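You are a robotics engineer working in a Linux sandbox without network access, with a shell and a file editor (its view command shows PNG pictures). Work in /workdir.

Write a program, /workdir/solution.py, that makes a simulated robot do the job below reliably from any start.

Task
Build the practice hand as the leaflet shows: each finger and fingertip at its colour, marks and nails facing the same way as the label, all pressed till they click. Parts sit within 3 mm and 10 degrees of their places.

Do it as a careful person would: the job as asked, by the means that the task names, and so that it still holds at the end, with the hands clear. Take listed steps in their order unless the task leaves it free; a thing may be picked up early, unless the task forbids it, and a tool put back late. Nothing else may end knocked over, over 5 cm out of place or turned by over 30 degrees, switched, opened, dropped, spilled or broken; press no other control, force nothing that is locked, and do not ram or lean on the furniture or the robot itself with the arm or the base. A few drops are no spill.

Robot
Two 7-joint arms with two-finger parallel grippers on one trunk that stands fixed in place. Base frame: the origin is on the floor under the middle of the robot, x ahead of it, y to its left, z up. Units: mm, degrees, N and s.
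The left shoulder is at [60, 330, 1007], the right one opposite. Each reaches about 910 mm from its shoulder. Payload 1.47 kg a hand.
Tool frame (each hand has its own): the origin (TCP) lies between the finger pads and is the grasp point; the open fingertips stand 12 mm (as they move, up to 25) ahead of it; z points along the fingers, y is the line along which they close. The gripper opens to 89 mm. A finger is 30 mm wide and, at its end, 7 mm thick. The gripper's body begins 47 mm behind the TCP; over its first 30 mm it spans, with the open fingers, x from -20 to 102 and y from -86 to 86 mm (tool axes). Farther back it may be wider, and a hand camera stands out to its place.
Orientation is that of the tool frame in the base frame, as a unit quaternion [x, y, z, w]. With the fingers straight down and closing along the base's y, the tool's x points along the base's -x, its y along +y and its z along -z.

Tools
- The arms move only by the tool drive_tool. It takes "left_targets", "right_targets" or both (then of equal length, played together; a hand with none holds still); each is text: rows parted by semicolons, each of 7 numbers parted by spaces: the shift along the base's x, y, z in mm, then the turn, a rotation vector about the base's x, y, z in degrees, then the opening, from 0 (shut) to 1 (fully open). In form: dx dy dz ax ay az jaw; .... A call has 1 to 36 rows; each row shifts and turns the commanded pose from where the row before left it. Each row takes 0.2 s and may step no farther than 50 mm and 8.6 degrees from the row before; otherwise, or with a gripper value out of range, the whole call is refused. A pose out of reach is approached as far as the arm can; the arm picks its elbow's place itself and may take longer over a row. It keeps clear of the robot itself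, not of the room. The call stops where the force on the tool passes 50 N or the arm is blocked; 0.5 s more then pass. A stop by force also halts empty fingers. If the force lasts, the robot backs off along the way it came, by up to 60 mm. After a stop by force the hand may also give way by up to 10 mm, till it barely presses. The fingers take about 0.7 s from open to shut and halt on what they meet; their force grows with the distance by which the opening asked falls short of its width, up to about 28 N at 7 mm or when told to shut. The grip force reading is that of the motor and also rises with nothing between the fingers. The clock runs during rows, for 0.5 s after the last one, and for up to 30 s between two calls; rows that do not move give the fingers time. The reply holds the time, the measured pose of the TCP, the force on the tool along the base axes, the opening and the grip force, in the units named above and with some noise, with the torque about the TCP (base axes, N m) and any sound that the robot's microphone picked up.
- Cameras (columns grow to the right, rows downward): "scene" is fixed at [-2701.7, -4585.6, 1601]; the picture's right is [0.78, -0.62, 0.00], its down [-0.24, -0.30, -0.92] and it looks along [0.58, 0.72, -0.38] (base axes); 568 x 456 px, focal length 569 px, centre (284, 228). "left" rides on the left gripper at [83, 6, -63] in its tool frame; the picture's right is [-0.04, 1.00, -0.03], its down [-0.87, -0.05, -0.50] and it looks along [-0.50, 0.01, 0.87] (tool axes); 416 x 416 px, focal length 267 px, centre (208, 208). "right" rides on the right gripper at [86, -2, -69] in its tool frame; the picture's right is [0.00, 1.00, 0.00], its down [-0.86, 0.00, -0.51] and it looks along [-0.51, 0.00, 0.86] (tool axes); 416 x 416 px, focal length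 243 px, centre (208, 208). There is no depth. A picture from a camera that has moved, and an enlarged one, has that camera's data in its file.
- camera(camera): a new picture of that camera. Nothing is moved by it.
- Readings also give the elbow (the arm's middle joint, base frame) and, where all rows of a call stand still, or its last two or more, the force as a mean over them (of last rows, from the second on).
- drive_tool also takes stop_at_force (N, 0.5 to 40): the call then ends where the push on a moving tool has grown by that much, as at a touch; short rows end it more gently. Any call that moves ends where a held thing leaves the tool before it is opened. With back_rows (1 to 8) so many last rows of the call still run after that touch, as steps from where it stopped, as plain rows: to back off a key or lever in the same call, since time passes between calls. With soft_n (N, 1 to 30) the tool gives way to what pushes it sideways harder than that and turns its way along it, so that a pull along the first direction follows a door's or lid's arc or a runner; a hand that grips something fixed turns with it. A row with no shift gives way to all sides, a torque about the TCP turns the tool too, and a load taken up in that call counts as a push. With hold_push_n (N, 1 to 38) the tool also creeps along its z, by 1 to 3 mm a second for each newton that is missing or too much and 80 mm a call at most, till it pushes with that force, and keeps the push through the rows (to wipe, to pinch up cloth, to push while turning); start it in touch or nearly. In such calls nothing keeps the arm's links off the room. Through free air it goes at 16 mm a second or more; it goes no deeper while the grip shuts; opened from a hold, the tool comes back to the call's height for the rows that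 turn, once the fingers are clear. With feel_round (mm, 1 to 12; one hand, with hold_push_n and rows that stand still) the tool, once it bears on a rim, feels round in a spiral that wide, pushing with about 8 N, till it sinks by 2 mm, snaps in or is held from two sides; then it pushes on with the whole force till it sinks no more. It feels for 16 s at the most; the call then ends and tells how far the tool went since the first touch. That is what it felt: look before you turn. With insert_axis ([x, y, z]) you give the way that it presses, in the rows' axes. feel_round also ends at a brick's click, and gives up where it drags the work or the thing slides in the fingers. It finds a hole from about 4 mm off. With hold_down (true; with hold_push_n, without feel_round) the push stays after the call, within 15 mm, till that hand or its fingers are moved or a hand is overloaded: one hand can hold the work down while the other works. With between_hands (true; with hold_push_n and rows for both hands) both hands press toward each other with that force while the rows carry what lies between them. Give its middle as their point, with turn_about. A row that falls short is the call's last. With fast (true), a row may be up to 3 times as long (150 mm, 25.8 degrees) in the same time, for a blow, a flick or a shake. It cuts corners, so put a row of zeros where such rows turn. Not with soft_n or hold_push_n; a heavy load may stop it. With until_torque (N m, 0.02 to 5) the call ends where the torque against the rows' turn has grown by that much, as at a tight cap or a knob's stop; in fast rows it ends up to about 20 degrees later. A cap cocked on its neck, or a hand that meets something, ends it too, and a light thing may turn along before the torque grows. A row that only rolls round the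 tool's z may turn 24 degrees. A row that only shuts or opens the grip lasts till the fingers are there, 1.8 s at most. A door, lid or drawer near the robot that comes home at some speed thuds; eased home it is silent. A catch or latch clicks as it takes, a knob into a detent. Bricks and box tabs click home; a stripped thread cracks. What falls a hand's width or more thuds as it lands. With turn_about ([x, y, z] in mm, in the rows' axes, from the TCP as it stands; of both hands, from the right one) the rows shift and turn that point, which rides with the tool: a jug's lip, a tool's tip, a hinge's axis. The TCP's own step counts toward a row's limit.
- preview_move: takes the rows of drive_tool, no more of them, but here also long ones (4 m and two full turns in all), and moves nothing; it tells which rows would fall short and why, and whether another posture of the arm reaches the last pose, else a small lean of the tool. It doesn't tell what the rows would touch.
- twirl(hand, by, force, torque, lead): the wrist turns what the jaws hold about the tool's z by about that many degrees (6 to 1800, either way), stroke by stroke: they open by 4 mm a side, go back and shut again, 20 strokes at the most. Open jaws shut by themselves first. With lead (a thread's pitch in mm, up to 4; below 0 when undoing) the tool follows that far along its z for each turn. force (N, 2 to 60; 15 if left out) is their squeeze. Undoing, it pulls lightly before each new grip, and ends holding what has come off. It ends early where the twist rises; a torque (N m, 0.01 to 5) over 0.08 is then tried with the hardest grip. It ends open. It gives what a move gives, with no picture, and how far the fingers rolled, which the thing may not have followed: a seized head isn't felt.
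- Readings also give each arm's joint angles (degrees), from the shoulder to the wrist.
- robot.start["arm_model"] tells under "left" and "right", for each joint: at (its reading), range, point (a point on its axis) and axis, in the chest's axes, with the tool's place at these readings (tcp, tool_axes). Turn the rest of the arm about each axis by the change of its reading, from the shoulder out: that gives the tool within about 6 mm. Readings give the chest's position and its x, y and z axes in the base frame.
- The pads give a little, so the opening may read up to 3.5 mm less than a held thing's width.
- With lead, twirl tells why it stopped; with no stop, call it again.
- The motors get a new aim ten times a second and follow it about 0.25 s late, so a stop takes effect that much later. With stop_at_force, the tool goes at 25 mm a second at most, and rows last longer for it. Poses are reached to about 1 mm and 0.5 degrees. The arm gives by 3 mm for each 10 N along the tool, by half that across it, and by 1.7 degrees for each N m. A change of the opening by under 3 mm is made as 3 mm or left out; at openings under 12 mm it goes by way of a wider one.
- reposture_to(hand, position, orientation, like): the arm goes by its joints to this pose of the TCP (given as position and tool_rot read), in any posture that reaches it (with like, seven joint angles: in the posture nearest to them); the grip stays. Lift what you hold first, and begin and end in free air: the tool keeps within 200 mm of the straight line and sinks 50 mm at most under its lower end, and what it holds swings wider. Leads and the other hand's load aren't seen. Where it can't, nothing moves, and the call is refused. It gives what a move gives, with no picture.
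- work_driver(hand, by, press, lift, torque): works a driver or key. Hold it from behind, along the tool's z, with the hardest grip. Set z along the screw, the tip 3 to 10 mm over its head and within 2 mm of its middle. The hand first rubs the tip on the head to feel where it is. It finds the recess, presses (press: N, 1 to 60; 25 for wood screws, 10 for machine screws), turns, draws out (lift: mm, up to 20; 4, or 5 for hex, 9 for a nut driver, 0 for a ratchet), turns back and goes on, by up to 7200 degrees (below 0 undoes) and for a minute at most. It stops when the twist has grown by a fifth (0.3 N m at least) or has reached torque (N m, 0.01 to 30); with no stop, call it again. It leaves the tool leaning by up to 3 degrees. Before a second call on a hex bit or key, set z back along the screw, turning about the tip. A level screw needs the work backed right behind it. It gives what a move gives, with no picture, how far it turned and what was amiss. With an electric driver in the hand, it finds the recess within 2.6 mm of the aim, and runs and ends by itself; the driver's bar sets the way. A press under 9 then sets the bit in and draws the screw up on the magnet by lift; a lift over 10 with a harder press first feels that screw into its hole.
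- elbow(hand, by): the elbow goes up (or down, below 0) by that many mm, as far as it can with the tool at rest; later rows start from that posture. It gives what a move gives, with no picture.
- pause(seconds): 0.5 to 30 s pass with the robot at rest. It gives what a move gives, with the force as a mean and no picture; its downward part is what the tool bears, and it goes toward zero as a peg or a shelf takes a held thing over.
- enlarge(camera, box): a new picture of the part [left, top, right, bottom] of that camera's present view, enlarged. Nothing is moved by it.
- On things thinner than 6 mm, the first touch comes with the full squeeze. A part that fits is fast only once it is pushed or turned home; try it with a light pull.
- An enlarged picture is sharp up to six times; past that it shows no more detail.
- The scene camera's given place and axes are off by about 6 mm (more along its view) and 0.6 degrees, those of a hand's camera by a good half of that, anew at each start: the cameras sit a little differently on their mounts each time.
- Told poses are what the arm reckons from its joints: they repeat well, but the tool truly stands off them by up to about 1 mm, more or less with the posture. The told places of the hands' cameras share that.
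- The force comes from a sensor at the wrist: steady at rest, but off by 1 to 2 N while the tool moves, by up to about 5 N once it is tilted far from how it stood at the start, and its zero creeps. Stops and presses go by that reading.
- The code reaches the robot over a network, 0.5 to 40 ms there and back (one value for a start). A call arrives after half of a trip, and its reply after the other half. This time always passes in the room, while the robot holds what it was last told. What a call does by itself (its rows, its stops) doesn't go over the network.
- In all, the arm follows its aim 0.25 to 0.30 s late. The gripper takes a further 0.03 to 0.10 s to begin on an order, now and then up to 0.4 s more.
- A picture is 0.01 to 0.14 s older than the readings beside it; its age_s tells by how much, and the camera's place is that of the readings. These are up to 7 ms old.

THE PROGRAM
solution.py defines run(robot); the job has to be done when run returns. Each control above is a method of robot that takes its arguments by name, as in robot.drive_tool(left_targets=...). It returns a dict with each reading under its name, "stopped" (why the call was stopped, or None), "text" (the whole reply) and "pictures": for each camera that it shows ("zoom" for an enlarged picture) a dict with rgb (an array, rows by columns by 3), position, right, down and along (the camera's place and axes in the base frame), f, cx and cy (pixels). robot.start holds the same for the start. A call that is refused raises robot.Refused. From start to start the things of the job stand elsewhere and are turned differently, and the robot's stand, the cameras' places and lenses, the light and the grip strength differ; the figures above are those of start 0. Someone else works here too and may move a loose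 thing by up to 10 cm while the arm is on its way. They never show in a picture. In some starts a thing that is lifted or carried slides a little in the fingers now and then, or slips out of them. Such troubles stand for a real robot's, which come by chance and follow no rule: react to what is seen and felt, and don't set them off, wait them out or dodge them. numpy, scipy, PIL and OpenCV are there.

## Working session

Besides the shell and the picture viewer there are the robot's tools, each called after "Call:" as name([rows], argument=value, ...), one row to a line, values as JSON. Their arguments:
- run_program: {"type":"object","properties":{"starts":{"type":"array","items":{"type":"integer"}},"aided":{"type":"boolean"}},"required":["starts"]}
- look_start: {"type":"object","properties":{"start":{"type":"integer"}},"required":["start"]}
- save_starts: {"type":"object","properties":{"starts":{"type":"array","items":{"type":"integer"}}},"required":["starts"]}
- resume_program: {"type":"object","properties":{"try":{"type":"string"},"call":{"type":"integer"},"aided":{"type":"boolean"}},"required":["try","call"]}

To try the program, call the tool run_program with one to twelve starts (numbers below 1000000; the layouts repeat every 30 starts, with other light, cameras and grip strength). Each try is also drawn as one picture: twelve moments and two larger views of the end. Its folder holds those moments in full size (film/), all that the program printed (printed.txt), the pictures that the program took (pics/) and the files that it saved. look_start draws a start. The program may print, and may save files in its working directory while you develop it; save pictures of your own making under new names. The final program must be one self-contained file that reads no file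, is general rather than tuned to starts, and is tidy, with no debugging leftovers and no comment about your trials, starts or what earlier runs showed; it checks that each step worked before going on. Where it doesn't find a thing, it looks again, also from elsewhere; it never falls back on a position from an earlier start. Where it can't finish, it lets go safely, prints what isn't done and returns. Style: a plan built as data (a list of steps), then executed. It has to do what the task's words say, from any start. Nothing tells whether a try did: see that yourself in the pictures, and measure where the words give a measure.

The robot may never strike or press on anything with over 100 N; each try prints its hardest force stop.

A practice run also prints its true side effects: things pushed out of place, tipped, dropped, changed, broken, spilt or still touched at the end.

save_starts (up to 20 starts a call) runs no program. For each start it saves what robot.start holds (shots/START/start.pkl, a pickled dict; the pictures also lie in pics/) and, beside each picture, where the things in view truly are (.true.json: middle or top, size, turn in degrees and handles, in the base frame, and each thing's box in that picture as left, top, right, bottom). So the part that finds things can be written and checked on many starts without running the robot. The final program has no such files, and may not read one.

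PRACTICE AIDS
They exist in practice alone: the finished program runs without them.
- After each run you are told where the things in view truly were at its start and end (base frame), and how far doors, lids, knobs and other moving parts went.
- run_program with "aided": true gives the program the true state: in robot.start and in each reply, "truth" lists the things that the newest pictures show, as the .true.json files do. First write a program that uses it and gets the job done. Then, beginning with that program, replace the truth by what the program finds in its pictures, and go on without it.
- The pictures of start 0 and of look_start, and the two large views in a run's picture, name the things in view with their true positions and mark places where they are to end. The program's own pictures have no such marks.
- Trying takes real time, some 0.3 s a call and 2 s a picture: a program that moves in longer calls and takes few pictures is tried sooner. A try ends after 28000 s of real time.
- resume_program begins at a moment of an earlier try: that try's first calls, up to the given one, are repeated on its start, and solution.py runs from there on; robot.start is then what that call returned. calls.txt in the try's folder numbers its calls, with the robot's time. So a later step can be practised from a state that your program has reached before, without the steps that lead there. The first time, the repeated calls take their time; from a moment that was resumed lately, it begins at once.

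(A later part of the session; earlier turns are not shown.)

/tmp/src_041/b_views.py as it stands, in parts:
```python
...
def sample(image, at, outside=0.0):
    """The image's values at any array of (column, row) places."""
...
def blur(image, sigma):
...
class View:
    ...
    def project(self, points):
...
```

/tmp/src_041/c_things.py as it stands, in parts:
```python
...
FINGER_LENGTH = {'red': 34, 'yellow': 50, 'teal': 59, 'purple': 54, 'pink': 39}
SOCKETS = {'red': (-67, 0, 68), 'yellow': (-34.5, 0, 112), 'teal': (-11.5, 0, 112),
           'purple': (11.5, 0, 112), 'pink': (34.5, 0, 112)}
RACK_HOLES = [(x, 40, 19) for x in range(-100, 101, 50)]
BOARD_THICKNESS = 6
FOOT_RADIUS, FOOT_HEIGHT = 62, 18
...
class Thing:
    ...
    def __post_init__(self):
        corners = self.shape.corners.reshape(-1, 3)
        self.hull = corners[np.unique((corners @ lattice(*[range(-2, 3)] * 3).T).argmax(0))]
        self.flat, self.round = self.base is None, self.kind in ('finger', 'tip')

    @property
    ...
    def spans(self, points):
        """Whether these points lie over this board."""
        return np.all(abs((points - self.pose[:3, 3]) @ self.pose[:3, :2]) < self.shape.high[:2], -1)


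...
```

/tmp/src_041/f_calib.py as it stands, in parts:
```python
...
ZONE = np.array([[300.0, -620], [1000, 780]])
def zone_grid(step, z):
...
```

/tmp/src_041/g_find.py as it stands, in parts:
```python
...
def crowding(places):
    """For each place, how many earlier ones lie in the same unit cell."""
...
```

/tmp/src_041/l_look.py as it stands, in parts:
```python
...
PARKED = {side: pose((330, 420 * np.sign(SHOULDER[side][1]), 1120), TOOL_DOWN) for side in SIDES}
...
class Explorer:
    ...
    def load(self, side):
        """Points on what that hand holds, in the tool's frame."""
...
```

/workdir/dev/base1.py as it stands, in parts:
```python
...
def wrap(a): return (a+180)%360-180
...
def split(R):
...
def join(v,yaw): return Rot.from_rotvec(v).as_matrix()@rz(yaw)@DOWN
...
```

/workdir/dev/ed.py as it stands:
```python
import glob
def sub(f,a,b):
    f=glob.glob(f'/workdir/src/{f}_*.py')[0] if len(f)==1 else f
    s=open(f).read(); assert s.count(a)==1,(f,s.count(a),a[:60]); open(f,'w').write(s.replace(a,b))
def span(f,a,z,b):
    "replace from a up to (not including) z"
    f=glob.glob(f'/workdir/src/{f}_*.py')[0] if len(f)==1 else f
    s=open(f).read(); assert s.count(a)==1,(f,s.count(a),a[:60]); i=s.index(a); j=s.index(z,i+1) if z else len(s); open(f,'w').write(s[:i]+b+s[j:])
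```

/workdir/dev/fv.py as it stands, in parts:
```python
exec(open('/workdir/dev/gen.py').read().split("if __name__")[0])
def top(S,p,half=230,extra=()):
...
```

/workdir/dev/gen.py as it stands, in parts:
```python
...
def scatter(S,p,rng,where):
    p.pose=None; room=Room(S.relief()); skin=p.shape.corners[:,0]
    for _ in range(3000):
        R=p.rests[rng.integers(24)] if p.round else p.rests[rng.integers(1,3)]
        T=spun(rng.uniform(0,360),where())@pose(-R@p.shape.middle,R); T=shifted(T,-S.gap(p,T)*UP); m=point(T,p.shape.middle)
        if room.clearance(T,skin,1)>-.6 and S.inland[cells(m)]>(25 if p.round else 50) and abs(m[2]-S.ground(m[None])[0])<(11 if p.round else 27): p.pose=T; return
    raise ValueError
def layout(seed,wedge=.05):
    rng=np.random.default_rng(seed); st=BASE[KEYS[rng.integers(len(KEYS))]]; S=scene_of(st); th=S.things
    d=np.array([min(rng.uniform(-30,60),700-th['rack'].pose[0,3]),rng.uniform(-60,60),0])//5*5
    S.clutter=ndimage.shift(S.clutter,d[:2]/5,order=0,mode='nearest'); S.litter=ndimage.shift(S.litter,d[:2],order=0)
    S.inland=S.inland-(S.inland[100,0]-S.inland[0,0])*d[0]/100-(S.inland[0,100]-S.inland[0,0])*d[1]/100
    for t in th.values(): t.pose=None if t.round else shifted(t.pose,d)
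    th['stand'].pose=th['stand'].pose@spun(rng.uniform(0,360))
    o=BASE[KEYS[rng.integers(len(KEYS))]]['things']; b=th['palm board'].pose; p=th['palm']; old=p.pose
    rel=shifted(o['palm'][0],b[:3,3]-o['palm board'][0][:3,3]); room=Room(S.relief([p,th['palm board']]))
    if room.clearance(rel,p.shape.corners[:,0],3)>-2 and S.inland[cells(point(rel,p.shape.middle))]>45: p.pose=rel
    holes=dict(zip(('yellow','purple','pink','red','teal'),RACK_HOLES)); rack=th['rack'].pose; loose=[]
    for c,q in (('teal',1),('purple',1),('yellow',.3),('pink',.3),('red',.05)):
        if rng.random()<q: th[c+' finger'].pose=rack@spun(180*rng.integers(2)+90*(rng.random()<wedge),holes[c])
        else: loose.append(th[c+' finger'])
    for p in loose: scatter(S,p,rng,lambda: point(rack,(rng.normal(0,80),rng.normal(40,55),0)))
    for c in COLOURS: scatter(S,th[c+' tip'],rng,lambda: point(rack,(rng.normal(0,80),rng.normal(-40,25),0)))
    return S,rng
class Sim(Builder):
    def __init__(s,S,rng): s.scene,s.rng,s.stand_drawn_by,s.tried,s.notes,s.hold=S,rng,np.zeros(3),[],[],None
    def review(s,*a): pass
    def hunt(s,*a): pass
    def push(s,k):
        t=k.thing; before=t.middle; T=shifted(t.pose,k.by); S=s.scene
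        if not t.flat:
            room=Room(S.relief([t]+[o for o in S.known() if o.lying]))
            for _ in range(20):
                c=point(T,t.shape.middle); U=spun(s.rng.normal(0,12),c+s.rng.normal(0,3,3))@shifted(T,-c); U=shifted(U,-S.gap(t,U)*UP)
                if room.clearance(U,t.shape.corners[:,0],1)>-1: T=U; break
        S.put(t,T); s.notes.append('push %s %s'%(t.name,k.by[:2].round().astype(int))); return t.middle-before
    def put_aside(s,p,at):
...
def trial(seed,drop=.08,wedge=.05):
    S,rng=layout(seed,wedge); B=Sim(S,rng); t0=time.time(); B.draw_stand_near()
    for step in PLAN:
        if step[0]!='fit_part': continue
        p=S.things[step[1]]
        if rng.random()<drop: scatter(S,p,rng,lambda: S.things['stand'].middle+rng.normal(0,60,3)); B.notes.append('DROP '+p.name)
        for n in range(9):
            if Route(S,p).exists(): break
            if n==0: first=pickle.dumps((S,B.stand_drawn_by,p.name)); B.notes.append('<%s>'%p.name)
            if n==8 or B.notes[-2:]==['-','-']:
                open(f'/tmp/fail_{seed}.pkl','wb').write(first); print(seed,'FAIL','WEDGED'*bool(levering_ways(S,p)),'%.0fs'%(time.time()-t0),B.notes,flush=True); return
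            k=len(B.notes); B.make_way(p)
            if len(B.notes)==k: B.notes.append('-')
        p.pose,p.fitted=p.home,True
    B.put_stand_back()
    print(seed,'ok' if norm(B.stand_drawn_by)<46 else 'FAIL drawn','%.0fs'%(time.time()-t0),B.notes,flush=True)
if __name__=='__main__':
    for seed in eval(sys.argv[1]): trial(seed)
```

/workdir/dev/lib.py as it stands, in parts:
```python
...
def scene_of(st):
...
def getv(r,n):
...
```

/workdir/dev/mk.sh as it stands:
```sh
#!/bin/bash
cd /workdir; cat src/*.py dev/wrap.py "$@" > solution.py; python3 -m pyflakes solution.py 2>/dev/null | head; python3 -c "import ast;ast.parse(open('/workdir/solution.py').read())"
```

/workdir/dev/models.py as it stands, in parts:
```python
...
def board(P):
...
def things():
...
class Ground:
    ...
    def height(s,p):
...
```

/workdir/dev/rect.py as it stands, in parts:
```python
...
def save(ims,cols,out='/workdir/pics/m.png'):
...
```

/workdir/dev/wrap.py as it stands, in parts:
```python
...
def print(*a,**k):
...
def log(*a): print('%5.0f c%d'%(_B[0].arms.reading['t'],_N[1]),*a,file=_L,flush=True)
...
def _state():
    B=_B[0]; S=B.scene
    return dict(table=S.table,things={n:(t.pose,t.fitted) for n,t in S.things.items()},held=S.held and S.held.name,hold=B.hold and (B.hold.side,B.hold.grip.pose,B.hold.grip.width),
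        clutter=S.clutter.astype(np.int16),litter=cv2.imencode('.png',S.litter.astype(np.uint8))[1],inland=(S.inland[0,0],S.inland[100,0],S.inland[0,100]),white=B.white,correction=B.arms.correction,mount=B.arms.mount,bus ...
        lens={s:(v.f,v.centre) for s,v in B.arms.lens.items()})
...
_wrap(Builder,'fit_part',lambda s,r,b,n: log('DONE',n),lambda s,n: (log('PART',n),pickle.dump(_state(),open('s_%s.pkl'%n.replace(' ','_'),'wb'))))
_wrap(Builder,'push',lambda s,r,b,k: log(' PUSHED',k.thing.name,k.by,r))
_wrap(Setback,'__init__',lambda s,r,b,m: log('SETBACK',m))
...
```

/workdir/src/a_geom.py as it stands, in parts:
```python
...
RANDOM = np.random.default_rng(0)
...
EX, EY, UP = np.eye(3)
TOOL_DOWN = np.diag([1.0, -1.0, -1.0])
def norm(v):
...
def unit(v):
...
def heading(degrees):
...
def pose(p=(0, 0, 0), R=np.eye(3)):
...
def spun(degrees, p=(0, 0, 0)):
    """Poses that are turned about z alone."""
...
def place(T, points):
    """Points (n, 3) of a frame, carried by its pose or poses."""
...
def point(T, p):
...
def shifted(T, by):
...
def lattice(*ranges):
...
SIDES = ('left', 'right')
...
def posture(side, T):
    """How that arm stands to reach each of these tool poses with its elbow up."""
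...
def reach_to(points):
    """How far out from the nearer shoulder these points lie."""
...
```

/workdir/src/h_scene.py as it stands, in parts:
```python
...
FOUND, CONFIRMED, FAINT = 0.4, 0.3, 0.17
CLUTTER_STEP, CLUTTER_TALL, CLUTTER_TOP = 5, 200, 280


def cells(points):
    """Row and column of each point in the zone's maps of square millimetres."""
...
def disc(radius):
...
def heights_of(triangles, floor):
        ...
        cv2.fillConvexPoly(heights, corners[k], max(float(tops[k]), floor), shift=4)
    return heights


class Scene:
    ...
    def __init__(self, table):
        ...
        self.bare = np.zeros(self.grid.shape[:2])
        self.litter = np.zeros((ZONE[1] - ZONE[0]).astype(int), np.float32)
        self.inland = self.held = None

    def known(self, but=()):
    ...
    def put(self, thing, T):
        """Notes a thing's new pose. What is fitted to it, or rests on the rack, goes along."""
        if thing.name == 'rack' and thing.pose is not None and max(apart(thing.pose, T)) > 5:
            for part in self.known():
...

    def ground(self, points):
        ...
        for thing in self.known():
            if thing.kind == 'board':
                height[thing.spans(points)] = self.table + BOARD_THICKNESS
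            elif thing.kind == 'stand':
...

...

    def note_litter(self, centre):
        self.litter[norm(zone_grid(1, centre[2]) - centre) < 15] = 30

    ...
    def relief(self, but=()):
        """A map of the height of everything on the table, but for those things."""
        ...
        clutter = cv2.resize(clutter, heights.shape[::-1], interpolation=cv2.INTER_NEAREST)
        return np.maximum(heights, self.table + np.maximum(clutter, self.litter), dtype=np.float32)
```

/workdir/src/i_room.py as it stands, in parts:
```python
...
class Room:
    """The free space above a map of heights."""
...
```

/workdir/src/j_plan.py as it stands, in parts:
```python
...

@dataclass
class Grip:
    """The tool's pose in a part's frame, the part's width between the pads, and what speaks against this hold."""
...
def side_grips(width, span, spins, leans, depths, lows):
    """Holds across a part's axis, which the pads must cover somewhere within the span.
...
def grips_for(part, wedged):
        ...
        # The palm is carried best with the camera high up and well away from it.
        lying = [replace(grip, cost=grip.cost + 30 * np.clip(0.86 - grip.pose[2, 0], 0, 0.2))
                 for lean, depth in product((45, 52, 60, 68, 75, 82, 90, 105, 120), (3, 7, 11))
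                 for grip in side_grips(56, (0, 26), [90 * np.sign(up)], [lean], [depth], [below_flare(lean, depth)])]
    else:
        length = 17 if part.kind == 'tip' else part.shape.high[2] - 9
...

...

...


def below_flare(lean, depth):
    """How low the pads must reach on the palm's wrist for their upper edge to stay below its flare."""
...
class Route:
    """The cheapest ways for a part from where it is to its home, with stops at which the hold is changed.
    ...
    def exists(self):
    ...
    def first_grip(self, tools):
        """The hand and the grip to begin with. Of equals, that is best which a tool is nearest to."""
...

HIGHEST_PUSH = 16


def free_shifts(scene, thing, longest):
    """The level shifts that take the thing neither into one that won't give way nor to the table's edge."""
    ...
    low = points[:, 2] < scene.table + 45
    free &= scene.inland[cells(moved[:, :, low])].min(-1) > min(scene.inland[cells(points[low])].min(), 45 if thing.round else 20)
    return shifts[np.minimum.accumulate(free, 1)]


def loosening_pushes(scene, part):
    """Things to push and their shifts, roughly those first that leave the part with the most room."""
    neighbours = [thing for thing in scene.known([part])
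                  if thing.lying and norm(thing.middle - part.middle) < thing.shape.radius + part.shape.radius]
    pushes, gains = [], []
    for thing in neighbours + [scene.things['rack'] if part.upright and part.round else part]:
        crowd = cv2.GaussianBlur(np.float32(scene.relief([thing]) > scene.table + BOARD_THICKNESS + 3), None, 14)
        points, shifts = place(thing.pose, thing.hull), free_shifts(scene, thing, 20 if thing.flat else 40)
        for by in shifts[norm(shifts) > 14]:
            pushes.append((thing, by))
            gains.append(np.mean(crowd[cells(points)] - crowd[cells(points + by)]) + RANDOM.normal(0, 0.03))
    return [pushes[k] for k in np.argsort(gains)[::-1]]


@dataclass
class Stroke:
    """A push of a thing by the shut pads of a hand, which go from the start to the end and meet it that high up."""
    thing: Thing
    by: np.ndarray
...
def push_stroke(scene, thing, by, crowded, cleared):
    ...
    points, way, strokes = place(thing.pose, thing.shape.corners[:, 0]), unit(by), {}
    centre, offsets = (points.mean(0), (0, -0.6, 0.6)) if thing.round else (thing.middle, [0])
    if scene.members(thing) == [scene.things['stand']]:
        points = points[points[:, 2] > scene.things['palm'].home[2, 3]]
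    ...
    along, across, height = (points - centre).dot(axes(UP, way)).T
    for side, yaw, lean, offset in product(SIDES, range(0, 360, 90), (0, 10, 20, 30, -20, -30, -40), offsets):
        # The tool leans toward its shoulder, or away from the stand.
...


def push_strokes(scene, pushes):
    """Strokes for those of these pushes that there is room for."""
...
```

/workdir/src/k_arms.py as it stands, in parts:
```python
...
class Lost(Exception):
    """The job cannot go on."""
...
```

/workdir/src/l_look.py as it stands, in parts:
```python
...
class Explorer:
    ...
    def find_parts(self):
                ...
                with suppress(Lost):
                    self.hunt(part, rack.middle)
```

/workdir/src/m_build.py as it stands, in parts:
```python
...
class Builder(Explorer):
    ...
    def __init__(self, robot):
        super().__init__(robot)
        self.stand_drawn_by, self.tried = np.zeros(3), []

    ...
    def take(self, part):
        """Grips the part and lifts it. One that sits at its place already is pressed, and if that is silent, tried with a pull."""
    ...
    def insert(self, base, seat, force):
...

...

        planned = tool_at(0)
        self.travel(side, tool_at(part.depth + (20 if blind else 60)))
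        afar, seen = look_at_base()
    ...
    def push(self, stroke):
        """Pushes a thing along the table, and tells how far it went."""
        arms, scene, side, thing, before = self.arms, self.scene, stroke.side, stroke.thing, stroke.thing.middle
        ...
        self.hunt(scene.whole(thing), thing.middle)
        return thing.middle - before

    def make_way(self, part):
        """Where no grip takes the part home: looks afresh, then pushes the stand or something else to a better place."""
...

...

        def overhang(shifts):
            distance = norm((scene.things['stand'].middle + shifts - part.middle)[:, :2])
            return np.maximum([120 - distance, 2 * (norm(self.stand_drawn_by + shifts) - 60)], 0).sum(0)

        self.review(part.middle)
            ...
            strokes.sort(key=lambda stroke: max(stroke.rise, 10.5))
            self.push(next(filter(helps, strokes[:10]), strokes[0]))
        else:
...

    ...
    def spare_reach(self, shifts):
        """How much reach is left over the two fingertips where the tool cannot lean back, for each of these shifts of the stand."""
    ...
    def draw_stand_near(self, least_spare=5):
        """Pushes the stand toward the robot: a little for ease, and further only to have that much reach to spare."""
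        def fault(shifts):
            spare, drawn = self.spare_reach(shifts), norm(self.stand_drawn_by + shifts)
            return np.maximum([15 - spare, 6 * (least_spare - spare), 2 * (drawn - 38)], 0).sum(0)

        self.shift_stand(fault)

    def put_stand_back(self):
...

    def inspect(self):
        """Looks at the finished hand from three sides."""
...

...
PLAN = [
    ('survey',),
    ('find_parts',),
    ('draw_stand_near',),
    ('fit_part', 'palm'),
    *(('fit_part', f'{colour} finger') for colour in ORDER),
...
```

```bash
cd /workdir && export OMP_NUM_THREADS=1; cp -r src /tmp/src_pre; cat > dev/foc.py <<'E'
exec(open('/workdir/dev/gen.py').read().split("if __name__")[0])
NAMES=[s[1] for s in PLAN if s[0]=='fit_part']
def focus(kind,seed):
    S,rng=layout(seed,0,far=25); B=Sim(S,rng); t0=time.time(); B.draw_stand_near(); B.notes=[]
    k=0 if kind in('palm','pdrop') else rng.integers(1,11) if kind=='drop' else rng.choice([2,3,4,6,6,7]) if kind=='crowd' else rng.choice([1,2,4,4,5])
    for n in NAMES[:k]: p=S.things[n]; p.pose,p.fitted=p.home,True
    p=S.things[NAMES[k]]
    if kind=='palm': c=S.things['palm board'].middle; scatter(S,p,rng,lambda: c+heading(rng.uniform(0,360))*rng.uniform(0,110))
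    if kind in('drop','pdrop'): scatter(S,p,rng,lambda: S.things['stand'].middle+rng.normal(0,60 if k else 80,3))
    if kind=='wedge': p.pose=S.things['rack'].pose@spun(rng.choice([90,-90]),dict(zip(('yellow','purple','pink','red','teal'),RACK_HOLES))[p.name.split()[0]])
    first=pickle.dumps((S,B.stand_drawn_by,p.name)); res='ok'
    for n in range(9):
        if Route(S,p).exists(): break
        if n==8 or B.notes[-2:]==['-','-']: res='FAIL'; break
        m=len(B.notes)
        with suppress(Lost): B.make_way(p)
        if len(B.notes)==m: B.notes.append('-')
    if res=='ok' and any('stand' in s for s in B.notes):
        for n in NAMES[k:]:
            q=S.things[n]
            if n[:3] in('red','pur') and np.isinf(Route(S,q).put[1]).all():
                with suppress(Lost): B.make_way(q)
                if np.isinf(Route(S,q).put[1]).all(): res='FAIL reach'
            q.pose,q.fitted=q.home,True
        B.put_stand_back()
        if norm(B.stand_drawn_by)>46: res='FAIL drawn'
    if res!='ok': open(f'/tmp/fail_{kind}{seed}.pkl','wb').write(first)
    print(kind+str(seed),res,p.name,'%.0fs'%(time.time()-t0),';'.join(B.notes).replace('push ',''),flush=True)
for kind in sys.argv[1].split(','):
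    for seed in eval(sys.argv[2]): focus(kind,seed)
E
cat > dev/foc.sh <<'E'
#!/bin/bash
# kinds, count
export OMP_NUM_THREADS=1; cd /workdir
python3 dev/foc.py $1 "range(0,$2,2)" > /tmp/foc_a.txt 2>&1 & python3 dev/foc.py $1 "range(1,$2,2)" > /tmp/foc_b.txt 2>&1; wait
cat /tmp/foc_a.txt /tmp/foc_b.txt > /tmp/foc.txt
echo "n $(wc -l < /tmp/foc.txt) withpush $(grep -c '\[' /tmp/foc.txt) pushes $(grep ' ok ' /tmp/foc.txt | grep -o '\[' | wc -l)"; grep -v ' ok ' /tmp/foc.txt | cut -c1-190
E
chmod +x dev/foc.sh; rm /tmp/fail_*; python3 - <<'E'
exec(open('dev/ed.py').read())
sub('dev/gen.py','def layout(seed,wedge=.05):','def layout(seed,wedge=.05,far=30):')
sub('dev/gen.py','rng.uniform(-30,60),700','rng.uniform(-25,far),700')
sub('dev/gen.py','''                c=point(T,t.shape.middle); U=spun(s.rng.normal(0,12),c+s.rng.normal(0,3,3))''','''                r=np.cross(point(k.start,25*UP)-before,unit(k.by))[2]*(t.kind=='palm'); w=r/(38**2+r**2)
                c=point(T,t.shape.middle); U=spun(s.rng.normal(0,12)+np.degrees(w*norm(k.by)),c+s.rng.normal(0,3,3)-k.by*w*r)''')
sub('j','''        lying = [replace(grip, cost=grip.cost + 30 * np.clip(0.86 - grip.pose[2, 0], 0, 0.2))
                 for lean, depth in product((45, 52, 60, 68, 75, 82, 90, 105, 120), (3, 7, 11))
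                 for grip in side_grips(56, (0, 26), [90 * np.sign(up)], [lean], [depth], [below_flare(lean, depth)])]
''','''        holds = product((45, 52, 60, 68, 75, 82, 90, 105, 120, 135), [(0, 3), (0, 11), *product((0, -8, 8, -15, 15), [7])])
        lying = [replace(grip, cost=grip.cost + 30 * np.clip(0.86 - grip.pose[2, 0], 0, 0.2) + abs(spin) / 2)
                 for lean, (spin, depth) in holds
                 for grip in side_grips(56, (0, 26), [90 * np.sign(up) + spin], [lean], [depth], [below_flare(lean, depth)])]
''')
sub('j','''min(scene.inland[cells(points[low])].min(), 45 if thing.round else 20)''','''min(scene.inland[cells(points[low])].min(), -10 if thing.flat else 40)''')
span('j','def loosening_pushes','@dataclass\nclass Stroke','''def loosening_pushes(scene, part):
    """Things to push and their shifts, roughly those first that leave the part with the most room and within reach."""
    neighbours = [thing for thing in scene.known([part])
                  if thing.lying and norm(thing.middle - part.middle) < thing.shape.radius + part.shape.radius]
    pushes, gains = [], []
    for thing in neighbours + [scene.things['rack'] if part.upright and part.round else part]:
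        heights = scene.relief([thing]) - scene.table
        crowd = blur(np.float32(heights > BOARD_THICKNESS + 3), 14)
        if thing not in neighbours:
            crowd += 3 * blur(np.float32(heights > 90), 45) + np.maximum(reach_to(zone_grid(1, 0)) - 640, 0) / 100
        points, shifts = place(thing.pose, thing.hull), free_shifts(scene, thing, 20 if thing.flat else 40)
        for by in shifts[norm(shifts) > 14]:
            pushes.append((thing, by))
            gains.append(np.mean(crowd[cells(points)] - crowd[cells(points + by)]) + RANDOM.normal(0, 0.03))
    return [pushes[k] for k in np.argsort(gains)[::-1]]


''')
sub('m','''        def overhang(shifts):
            distance = norm((scene.things['stand'].middle + shifts - part.middle)[:, :2])
            return np.maximum([120 - distance, 2 * (norm(self.stand_drawn_by + shifts) - 60)], 0).sum(0)
''','''        def overhang(shifts):
            distance = norm((scene.things['stand'].middle + shifts - part.middle)[:, :2])
            return np.maximum([120 - distance, -3 * self.spare_reach(shifts), 3 * (norm(self.stand_drawn_by + shifts) - 42)], 0).sum(0)
''')
sub('m','''            spare, drawn = self.spare_reach(shifts), norm(self.stand_drawn_by + shifts)
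            return np.maximum([15 - spare, 6 * (least_spare - spare), 2 * (drawn - 38)], 0).sum(0)
''','''            spare, drawn = self.spare_reach(shifts), norm(self.stand_drawn_by + shifts)
            inland = self.scene.inland[cells(self.scene.things['stand'].middle + shifts)] - FOOT_RADIUS
            return np.maximum([15 - spare, 6 * (least_spare - spare), 2 * (drawn - 38), 2 * (20 - inland)], 0).sum(0)
''')
sub('m','filter(helps, strokes[:10])','filter(helps, strokes[:20])')
E
time dev/foc.sh palm 120
```

```text
n 69 withpush 5 pushes 0
Traceback (most recent call last):
  File "/workdir/dev/foc.py", line 30, in <module>
    for seed in eval(sys.argv[2]): focus(kind,seed)
                                   ~~~~~^^^^^^^^^^^
  File "/workdir/dev/foc.py", line 8, in focus
    if kind=='palm': c=S.things['palm board'].middle; scatter(S,p,rng,lambda: c+heading(rng.uniform(0,360))*rng.uniform(0,110))
                                                      ~~~~~~~^^^^^^^^^^^^^^^^^^^^^^^^^^^^^^^^^^^^^^^^^^^^^^^^^^^^^^^^^^^^^^^^^^
  File "<string>", line 15, in scatter
ValueError
palm69 FAIL palm 83s palm [16  3];palm [-28   5];palm [26 10];palm [-20   3];palm [16  3];palm [-16   3];palm [15  5];palm [-24   4]
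Traceback (most recent call last):
  File "/workdir/dev/foc.py", line 30, in <module>
    for seed in eval(sys.argv[2]): focus(kind,seed)
                                   ~~~~~^^^^^^^^^^^
  File "/workdir/dev/foc.py", line 8, in focus
    if kind=='palm': c=S.things['palm board'].middle; scatter(S,p,rng,lambda: c+heading(rng.uniform(0,360))*rng.uniform(0,110))
                                                      ~~~~~~~^^^^^^^^^^^^^^^^^^^^^^^^^^^^^^^^^^^^^^^^^^^^^^^^^^^^^^^^^^^^^^^^^^
  File "<string>", line 15, in scatter
ValueError
real	1m50.346s
user	1m56.356s
sys	0m4.713s
```

```bash
cd /workdir && python3 - <<'E'
exec(open('dev/ed.py').read())
sub('dev/gen.py',"room=Room(S.relief()); skin","room=Room(S.relief([] if p.round else [S.things['palm board']])); skin")
sub('dev/foc.py',"    for seed in eval(sys.argv[2]): focus(kind,seed)","    for seed in eval(sys.argv[2]):\n        try: focus(kind,seed)\n        except LookupError: pass")
sub('dev/gen.py',"raise ValueError","raise LookupError")
E
time dev/foc.sh palm,drop 100
```

```text
n 200 withpush 15 pushes 20
drop70 FAIL pink tip 75s -;-
drop3 FAIL red tip 54s red tip [16  3];red tip [24  0];red tip [-5 15];-;-
drop87 FAIL teal tip 55s -;-
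real	5m38.236s
user	10m7.526s
sys	0m9.904s
```

```bash
cd /workdir && export OMP_NUM_THREADS=1; grep '\[' /tmp/foc.txt | cut -c1-160; python3 dev/fv.py drop70 drop3 drop87 palm69
```

```text
drop10 ok pink finger 10s pink finger [-38  14]
drop18 ok red finger 23s stand [-14  24];stand [ -5 -15]
drop26 ok pink tip 12s pink tip [  0 -36]
drop40 ok red finger 8s red finger [ 14 -38]
drop82 ok teal finger 42s pink finger [-26 -10];teal finger [-4 24]
drop96 ok pink tip 26s stand [ 8 14];pink tip [16  3]
drop3 FAIL red tip 54s red tip [16  3];red tip [24  0];red tip [-5 15];-;-
drop9 ok yellow tip 16s stand [ -7 -19]
drop37 ok teal tip 42s teal tip [ 12 -10];teal tip [ 15 -13];teal tip [ 35 -20];teal tip [36  0]
drop39 ok pink tip 9s stand [-20  35]
drop45 ok pink finger 12s pink finger [-20  -3]
drop49 ok red tip 22s red tip [-34 -12]
drop67 ok teal finger 10s teal finger [-30  11]
drop73 ok red finger 11s red finger [ 0 40]
drop77 ok purple tip 21s purple tip [-23  28]
drop70 pink tip [763.05  80.86 773.52] reach 746.0 drawn [-16.    27.71   0.  ] take 0 home 104 rest 120 170
drop3 red tip [686.25  47.48 766.99] reach 687.0 drawn [-15.04   5.47   0.  ] take 0 home 46 rest 122 140
drop87 teal tip [715.11 -48.49 792.77] reach 713.0 drawn [0. 0. 0.] take 0 home 135 rest 126 153
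palm69 palm [660.94 409.75 784.06] reach 606.0 drawn [0. 0. 0.] take 0 home 36 rest 50 51
```

View /workdir/pics/m.png

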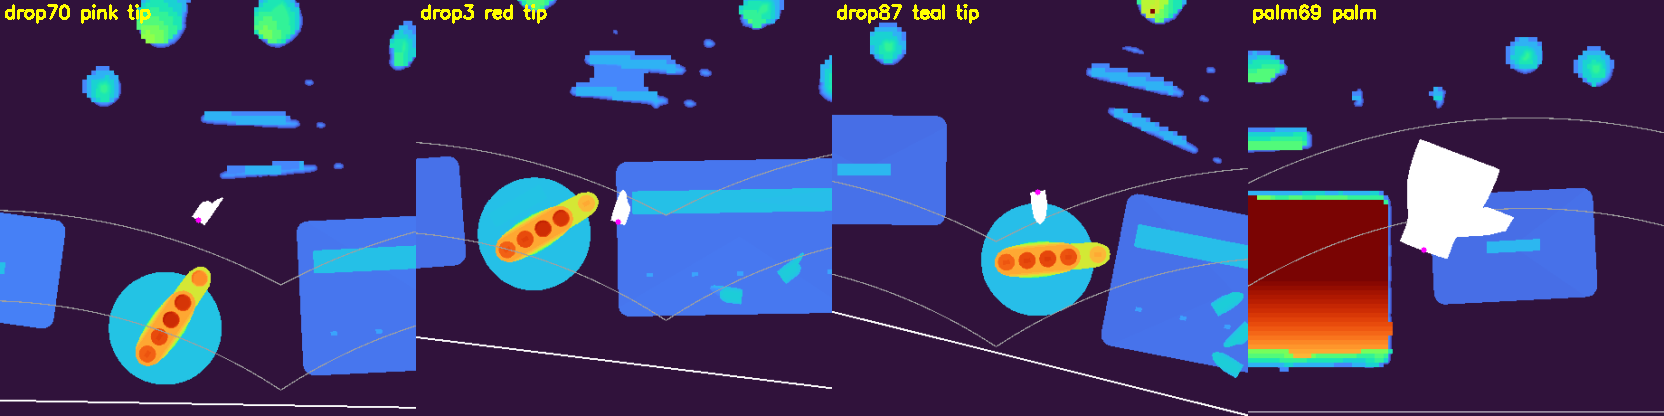

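```bash
cd /workdir && cat src/g_find.py | sed -n 60,143p
```

```text
        at = (view.pixels(points) + 0.5).astype(int)
        inside = np.clip(at, 0, view.size - 1)
        pixel = inside[..., 1] * view.size[0] + inside[..., 0]
        worth = model.worth[k] * (np.all(at == inside, -1) & (cover.ravel()[pixel] > points[..., 2] - 4))
        share = view.share.ravel()[pixel * len(MATERIALS) + model.material[k]] / 255
        total[seen] += np.sum(worth * np.where(worth > 0, 2 * share - 1, share), 1)
        most[seen] += np.sum(np.maximum(worth, 0), 1)
    return total, most


def seeds(view, cover, signs, ground, near):
    """Pixels around which each sign's material has at least its share within its width."""
    good = cover > 50
    for material, width, share in signs:
        good &= cv2.blur(view.share[..., MATERIALS.index(material)], window(view, ground.table, width).shape) > 255 * share
    at = np.argwhere(good)[:, ::-1]
    return at[ground.at_hand(view.on_level(at, ground.table + 15), near)]


def guesses(thing, views, covers, ground, near, count=5000):
    """Resting poses that put a point of the thing's telling material on a pixel of that material."""
    model, kind = specks(thing.shape), MATERIALS.index(thing.signs[0][0])
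    anchors, found = model.points[(model.material == kind) & (model.worth > 0)], [np.zeros((0, 4, 4))]
    pixels = [seeds(view, cover, thing.signs, ground, near) for view, cover in zip(views, covers)]
    weights = np.sqrt([len(at) for at in pixels])
    for view, at, n in zip(views, pixels, (count * weights / max(weights.sum(), 1)).astype(int)):
        if n:
            T = pose(R=turn(RANDOM.uniform(0, 360, (n, 1)) * UP) @ RANDOM.choice(thing.rests, n))
            anchor, at = (T[:, :3, :3] @ RANDOM.choice(anchors, n)[..., None])[..., 0], RANDOM.choice(at, n)
            T[:, 2, 3] = ground.table - place(T, thing.hull)[..., 2].min(1)
            for _ in range(2):
                T[:, :3, 3] = view.on_level(at, T[:, 2, 3] + anchor[:, 2]) - anchor
                T[:, 2, 3] -= ground.gap(thing, T)
            found.append(T)
    return np.concatenate(found)


def crowding(places):
    """For each place, how many earlier ones lie in the same unit cell."""
    cell = np.floor(places) @ 100.0**np.arange(places.shape[1])
    order = np.argsort(cell, kind='stable')
    count = np.empty(len(places))
    count[order] = np.arange(len(places)) - np.searchsorted(cell[order], cell[order])
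    return count


def climb(thing, poses, worth, keep=240):
    """The best poses after a search uphill in worth from the most promising ones."""
    values, size = worth(poses), thing.shape.radius
    for scale in (1, 1, 0.7, 0.7, 0.5, 0.5, 0.35, 0.25, 0.15):
        best = np.argsort(-values)
        places = np.column_stack([point(poses, thing.shape.middle)[:, :2] / (1.5 * size), poses[:, :3, 2] + 0.5])
        best = best[crowding(places[best]) < keep / 10][:keep]
        poses, values, keep = poses[best], values[best], max(int(keep * 0.65), 20)
        jolt = scale * RANDOM.normal(size=(len(poses), 14, 6)) * (RANDOM.random((len(poses), 14, 6)) < 0.6)
        tipping = 0 if thing.flat else 1
        R = turn((jolt[..., 3:] * [7 * tipping, 7 * tipping, 15]).reshape(-1, 3)).reshape(-1, 14, 3, 3) @ poses[:, None, :3, :3]
        if thing.round:
            R = R @ turn(scale * RANDOM.normal(size=(R.size // 9, 1)) * 35 * UP).reshape(R.shape)
        middles = point(poses, thing.shape.middle)[:, None] + jolt[..., :3] * (1.5 + size / 14) * [1, 1, 0.6 * tipping]
        tried = pose(middles - R @ thing.shape.middle, R)
        gained = worth(tried.reshape(-1, 4, 4)).reshape(-1, 14)
        best = np.arange(len(poses)), gained.argmax(1)
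        better = gained[best] > values
        poses[better], values[better] = tried[best][better], gained[best][better]
    return poses[np.argsort(-values)]


def agreement(thing, T, views, covers):
    """How well the views bear this pose out, from -1 to 1; what is barely in view, or in deep shade, scores near 0."""
    shape, total, most = thing.shape, 0, 0.3 * thing.shape.radius**2
    own = [MATERIALS.index(material) for material, _, _ in thing.signs if thing.kind != 'stand']
    for view, cover in zip(views, covers):
        face, depth = render(view, shape, T)
        seen = (face >= 0) & (depth < cover + 0.5)
        if not seen.any():
            continue
        material, grain = shape.material[face[seen]], depth[seen].mean() / view.f
        total += grain**2 * GAIN[material] @ (2 * share_at(view, np.argwhere(seen)[:, ::-1], material) - 1)
        most += grain**2 * GAIN[material].sum()
        off = grain * cv2.distanceTransform((face < 0).astype(np.uint8), cv2.DIST_L2, 3)
        beside = (off > 0.6 + grain) & (off < shape.radius / 9 + grain) & (cover > depth[seen].max())
        total -= grain**2 * view.share[beside][:, own].sum(0) @ GAIN[own] * halo_gain(shape) / 255
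    return total / most
```

```bash
cd /workdir && export OMP_NUM_THREADS=1; python3 - <<'E'
exec(open('dev/ed.py').read())
C='src/c_things.py'
span(C,'''        """Whether these points lie over this board."""''','''

def kit''','''        """Whether these points lie over this board or foot."""
        local = (points - self.pose[:3, 3]) @ self.pose[:3, :2]
        return norm(local) < FOOT_RADIUS - 2 if self.kind == 'stand' else np.all(abs(local) < self.shape.high[:2], -1)
''')
sub(C,'''        self.flat, self.round = self.base is None, self.kind in ('finger', 'tip')
''','''        self.flat, self.round, self.pushed_by = self.base is None, self.kind in ('finger', 'tip'), np.zeros(3)
''')
sub('h','''What is fitted to it, or rests on the rack, goes along."""
        if thing.name == 'rack' and''','''What is fitted to it, or rests on the rack or the stand, goes along."""
        if thing.name in ('rack', 'stand') and''')
span('h','''            if thing.kind == 'board':
                height[thing''','        return height','''            if thing.flat:
                height[thing.spans(points)] = self.table + (BOARD_THICKNESS if thing.kind == 'board' else FOOT_HEIGHT)
''')
span('j','def loosening_pushes','@dataclass\nclass Stroke','''def spare_reach(scene, shifts=np.zeros((1, 3))):
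    """How much reach is left over the two fingertips where the tool cannot lean back, for each of these shifts of the stand."""
    tops = [SOCKETS[colour] + (FINGER_LENGTH[colour] + 45) * UP + aside * EX for colour, aside in (('red', -14), ('purple', 8))]
    tools = pose(place(scene.things['palm'].home, tops) + shifts[:, None], TOOL_DOWN)
    return np.max([posture(side, tools).spare for side in SIDES], 0).reshape(-1, len(tops)).min(1)


def loosening_gains(scene, part, thing, shifts):
    """How much more room and reach each of these shifts of a thing would give for taking the part."""
    if thing.kind == 'stand':
        away, lack = thing.middle - part.middle, np.minimum(spare_reach(scene), 0) - np.minimum(spare_reach(scene, shifts), 0)
        return (not thing.spans(part.middle)) * (norm(away + shifts) - norm(away)) / norm(away) / 2 - lack / 20
    heights, points = scene.relief([thing]) - scene.table, place(thing.pose, thing.hull)
    crowd = blur(np.float32(heights > BOARD_THICKNESS + 3), 14)
    if thing is part or thing.flat:
        crowd += 3 * blur(np.float32(heights > 90), 45) + np.maximum(reach_to(zone_grid(1, 0)) - 640, 0) / 100
    return np.mean(crowd[cells(points)] - crowd[cells(points + shifts[:, None])], 1)


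def loosening_pushes(scene, part):
    """A mix of things to push and their shifts, with the more promising ones first."""
    neighbours = [thing for thing in scene.known([part]) if norm(thing.middle - part.middle)
                  < (250 if thing.kind == 'stand' else thing.lying * (thing.shape.radius + part.shape.radius))]
    pushes = {}
    for thing in neighbours + [scene.things['rack'] if part.upright and part.round else part]:
        shifts = free_shifts(scene, thing, 40)
        shifts = shifts[(norm(shifts) > 14) & (thing.flat * norm(thing.pushed_by + shifts) < FARTHEST_PUSH + 5)]
        gains = loosening_gains(scene, part, thing, shifts) + RANDOM.normal(0, 0.03, len(shifts))
        order = np.argsort(-gains)
        pushes.update(zip(gains[order] - crowding(shifts[order] / 20 + 5) / 10, product([thing], shifts[order])))
    return [pushes[gain] for gain in sorted(pushes, reverse=True)]


''')
sub('j','HIGHEST_PUSH = 16\n','HIGHEST_PUSH, FARTHEST_PUSH = 16, 38\n')
sub('j','''    centre, offsets = (points.mean(0), (0, -0.6, 0.6)) if thing.round else (thing.middle, [0])
''','''    centre, offsets = (thing.middle, [0]) if thing.flat else (points.mean(0), (0, -0.6, 0.6) if thing.round else (0, -2, 2))
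''')
sub('j','(0, 10, 20, 30, -20, -30, -40)','(0, 10, 20, 30, 40, -20, -30, -40)')
sub('m','self.stand_drawn_by, self.tried = np.zeros(3), []','self.tried, self.dead_ends = [], 0')
sub('m','''"""Pushes a thing along the table, and tells how far it went."""''','''"""Pushes a thing along the table, and looks how far it went."""''')
span('m','        return thing.middle - before\n','    def inspect','''        thing.pushed_by += thing.middle - before

    def make_way(self, part):
        """Where no grip takes the part home: looks afresh, then pushes the stand or something else to a better place."""
        scene = self.scene

        def helps(stroke):
            poses = {thing: thing.pose for thing in scene.known()}
            scene.put(stroke.thing, shifted(stroke.thing.pose, stroke.by))
            exists = Route(scene, part).exists()
            for thing, T in poses.items():
                thing.pose = T
            return exists

        self.review(part.middle)
        self.hunt(part, part.middle)
        route = Route(scene, part)
        if route.exists() or np.isinf(route.put[1]).all() and self.draw_stand_near(spare_reach(scene) + 15):
            return
        strokes = sorted(islice(push_strokes(scene, loosening_pushes(scene, part)), 30), key=lambda stroke: max(stroke.rise, 10.5))
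        if strokes:
            return self.push(next(filter(helps, strokes), strokes[0]))
        self.dead_ends += 1
        if self.dead_ends > 3:
            raise Lost(f'the {part.name} can be neither gripped nor pushed free')

    def shift_stand(self, fault):
        """Pushes the stand as long as that lessens the fault, which is given as a function of shifts. Tells how often it did."""
        stand = self.scene.things['stand']
        for count in range(5):
            shifts = np.vstack([np.zeros(3), free_shifts(self.scene, stand, 44)])
            faults = fault(shifts)
            pushes = [(stand, shifts[k]) for k in np.argsort(faults + norm(shifts) / 4) if faults[k] < faults[0] - 7]
            if not (stroke := next(push_strokes(self.scene, pushes), None)):
                break
            self.push(stroke)
        return count

    def draw_stand_near(self, least_spare=5):
        """Pushes the stand toward the robot: a little for ease, and further only to have that much reach to spare."""
        scene, stand = self.scene, self.scene.things['stand']

        def fault(shifts):
            spare, too_far = spare_reach(scene, shifts), norm(stand.pushed_by + shifts) - FARTHEST_PUSH
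            inland = scene.inland[cells(stand.middle + shifts)] - FOOT_RADIUS
            return np.maximum([15 - spare, 6 * (least_spare - spare), 2 * too_far, 2 * (20 - inland)], 0).sum(0)

        return self.shift_stand(fault)

    def put_stand_back(self):
        stand = self.scene.things['stand']
        self.shift_stand(lambda shifts: 1.5 * np.maximum(norm(stand.pushed_by + shifts) - FARTHEST_PUSH, 0))

''')
sub('dev/gen.py','s.scene,s.rng,s.stand_drawn_by,s.tried,s.notes,s.hold=S,rng,np.zeros(3),[],[],None','''s.scene,s.rng,s.dead_ends,s.tried,s.notes,s.hold=S,rng,-99,[],[],None
    stand_drawn_by=property(lambda s: s.scene.things['stand'].pushed_by)''')
sub('dev/gen.py','return t.middle-before','t.pushed_by+=t.middle-before')
E
time dev/foc.sh drop,pdrop 100; grep '\[' /tmp/foc.txt | cut -c1-160
```

```text
Still running in the background as job /tmp/bash_jobs.1000/61db7b926b36 (pid 13403).
```

```bash
cd /workdir && ls runs/041_start29 | head; for f in runs/041_start29/*.txt; do echo $f; head -c 600 $f; done; ls runs/049_start59 | head -20 | tr '\n' ' '
```

```text
calls.txt
film
film.png
pics
printed.txt
solution.py
runs/041_start29/calls.txt
1 1.6 s drive_tool
2 5.1 s reposture_to
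3 6.2 s drive_tool
4 7.8 s drive_tool
5 11.1 s reposture_to
6 12.2 s drive_tool
7 15.4 s drive_tool
8 15.4 s enlarge
9 21.2 s drive_tool
10 21.2 s enlarge
11 25.9 s drive_tool
12 26.0 s enlarge
13 29.3 s drive_tool
14 29.4 s enlarge
15 32.9 s drive_tool
16 37.1 s drive_tool
17 37.2 s enlarge
18 40.8 s drive_tool
19 40.8 s enlarge
20 45.5 s drive_tool
21 45.6 s enlarge
22 47.5 s drive_tool
23 47.5 s enlarge
24 50.3 s drive_tool
25 72.8 s drive_tool
26 72.9 s enlarge
27 74.7 s reposture_to
28 78.8 s drive_tool
29 78.9 s enlarge
30 82.5 s drive_tool
31 82.6runs/041_start29/printed.txt
All steps are done.
calls.txt film film.png log.txt pics printed.txt s_palm.pkl s_pink_finger.pkl s_pink_tip.pkl s_purple_finger.pkl s_red_finger.pkl s_red_tip.pkl s_teal_finger.pkl s_teal_tip.pkl s_yellow_finger.pkl s_yellow_tip.pkl solution.py trace.txt v001.pkl v002.pkl 
```

```bash
cat /tmp/bash_jobs.1000/61db7b926b36/stdout; cd /workdir && export OMP_NUM_THREADS=1; cat > /tmp/t.py <<'E'
exec(open('/workdir/dev/lib.py').read())
def flat(v,S,c,half,z):
    g=lattice(np.arange(c[0]+half,c[0]-half,-1),np.arange(c[1]+half,c[1]-half,-1),[z]).reshape(2*half,2*half,3)
    return sample(v.rgb,v.project(g)),g
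ims=[]
for r in sys.argv[1:]:
    S=scene_of(pickle.load(open(f'runs/{r}/s_palm.pkl','rb'))); V=[getv(r,n)[0] for n in range(1,15)]
    c=S.things['rack'].middle+[40,20,0]
    for k in (7,10):
        im,g=flat(V[k],S,c,208,S.table+5); m=np.uint8(S.litter[cells(g)]>0); im=im.copy(); im[cv2.morphologyEx(m,cv2.MORPH_GRADIENT,disc(1))>0]=(0,255,0); ims.append(im)
save(ims,4)
E
python3 /tmp/t.py 049_start59 049_start58 049_start50 049_start52
```

```text
n 200 withpush 19 pushes 20
drop39 FAIL pink tip 96s stand [ 18 -31];stand [10 12];stand [ -5 -15];stand [10 12];-;-
drop87 FAIL teal tip 204s stand [14 -8];stand [  8 -14];stand [15  5];-;-
drop10 ok pink finger 9s pink finger [-34  12]
drop18 ok red finger 30s stand [-14  24]
drop26 ok pink tip 11s stand [40  0]
drop40 ok red finger 11s red finger [ 20 -35]
drop70 ok pink tip 47s stand [  0 -16]
drop82 ok teal finger 17s stand [ 20 -35]
drop96 ok pink tip 48s stand [12 10];stand [32  6]
drop3 ok red tip 11s stand [14  8]
drop9 ok yellow tip 10s stand [-10 -26]
drop37 ok teal tip 73s stand [-8 23];teal tip [ 21 -18];teal tip [ 31 -26]
drop39 FAIL pink tip 96s stand [ 18 -31];stand [10 12];stand [ -5 -15];stand [10 12];-;-
drop45 ok pink finger 30s stand [26 31]
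drop49 ok red tip 25s stand [23 28]
drop67 ok teal finger 13s stand [-6 35]
drop73 ok red finger 12s red finger [ 0 36]
drop77 ok purple tip 11s purple tip [-20  35]
drop87 FAIL teal tip 204s stand [14 -8];stand [  8 -14];stand [15  5];-;-
pdrop29 ok palm 11s palm [-16 -28]
pdrop39 ok palm 11s palm [ 0 36]
```

View /workdir/pics/m.png

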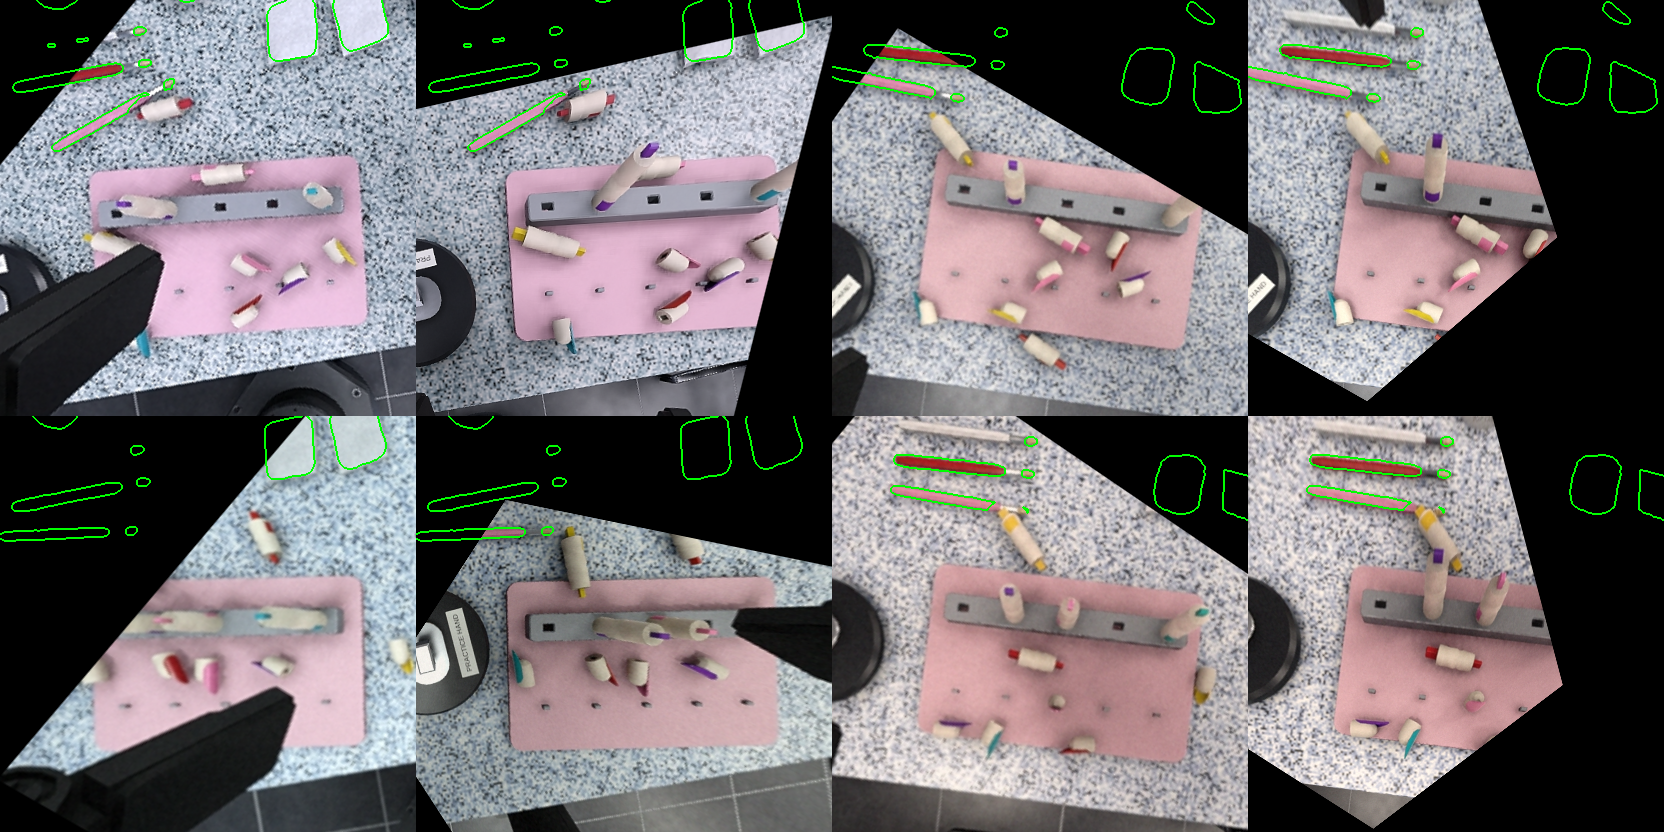

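```bash
cd /workdir && export OMP_NUM_THREADS=1; python3 - <<'E'
exec(open('dev/ed.py').read())
sub('h','''        self.litter = np.zeros((ZONE[1] - ZONE[0]).astype(int), np.float32)
''','''        self.litter, self.brushes = np.zeros((2, *(ZONE[1] - ZONE[0]).astype(int)), np.float32)
''')
sub('h','''    def note_litter(''','''    def trace_brushes(self):
        """Takes long, thin litter for the handle of a brush. Its metal neck looks like the table, and may be at either end."""
        for rim in cv2.findContours(np.uint8(self.litter > 0), cv2.RETR_EXTERNAL, cv2.CHAIN_APPROX_NONE)[0]:
            width, length = sorted(cv2.minAreaRect(rim)[1])
            if width < 18 and 50 < length < BRUSH_LENGTH:
                along, middle = cv2.fitLine(rim, cv2.DIST_L2, 0, 0.01, 0.01).reshape(2, 2)
                ends = np.rint(middle + np.outer((-1, 1), along) * (BRUSH_LENGTH - length / 2)).astype(int)
                cv2.line(self.brushes, *ends.tolist(), color=7, thickness=5)

    def note_litter(''')
sub('h','np.maximum(clutter, self.litter)','np.max([clutter, self.litter, self.brushes], 0)')
sub('h','CLUTTER_TOP = 5, 200, 280\n','CLUTTER_TOP = 5, 200, 280\nBRUSH_LENGTH = 142\n')
sub('l','''                    self.hunt(part, rack.middle)
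''','''                    self.hunt(part, rack.middle)
        scene.trace_brushes()
''')
sub('m','(20 if blind else 60)','(60 if part.round else 20)')
sub('dev/wrap.py',"S.litter.astype(np.uint8))","np.maximum(S.litter,S.brushes).astype(np.uint8))")
sub('dev/wrap.py',"log(' PUSHED',k.thing.name,k.by,r))","log(' PUSHED',k.thing.name,k.by,k.thing.middle-b),lambda s,k: k.thing.middle)")
sub('/tmp/t.py',"    c=S.things['rack']","""    S.trace_brushes(); S.litter=np.maximum(S.litter,S.brushes)
    for n in ('palm','yellow finger','red finger'):
        p=S.things[n]; R=Route(S,p); print(r,n,R.exists(),np.isfinite(R.take[0]).sum(),R.exists() and R.first_grip(PARKED)[1].width)
        if not R.exists(): print([(k.thing.name,k.by[:2].round(),round(k.rise)) for k in islice(push_strokes(S,loosening_pushes(S,p)),6)])
        p.pose=p.home; p.fitted=True
    c=S.things['rack']""")
sub('/tmp/t.py','(7,10)','(7,)')
E
python3 /tmp/t.py 049_start59 049_start58 049_start50 049_start52; dev/mk.sh
```

```text
049_start59 palm True 41 56
049_start59 yellow finger True 67 17
049_start59 red finger True 132 17
049_start58 palm True 10 29
049_start58 yellow finger True 130 17
049_start58 red finger True 120 17
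049_start50 palm True 32 56
049_start50 yellow finger True 137 17
049_start50 red finger True 56 17
049_start52 palm True 18 56
049_start52 yellow finger True 64 17
049_start52 red finger True 80 17
```

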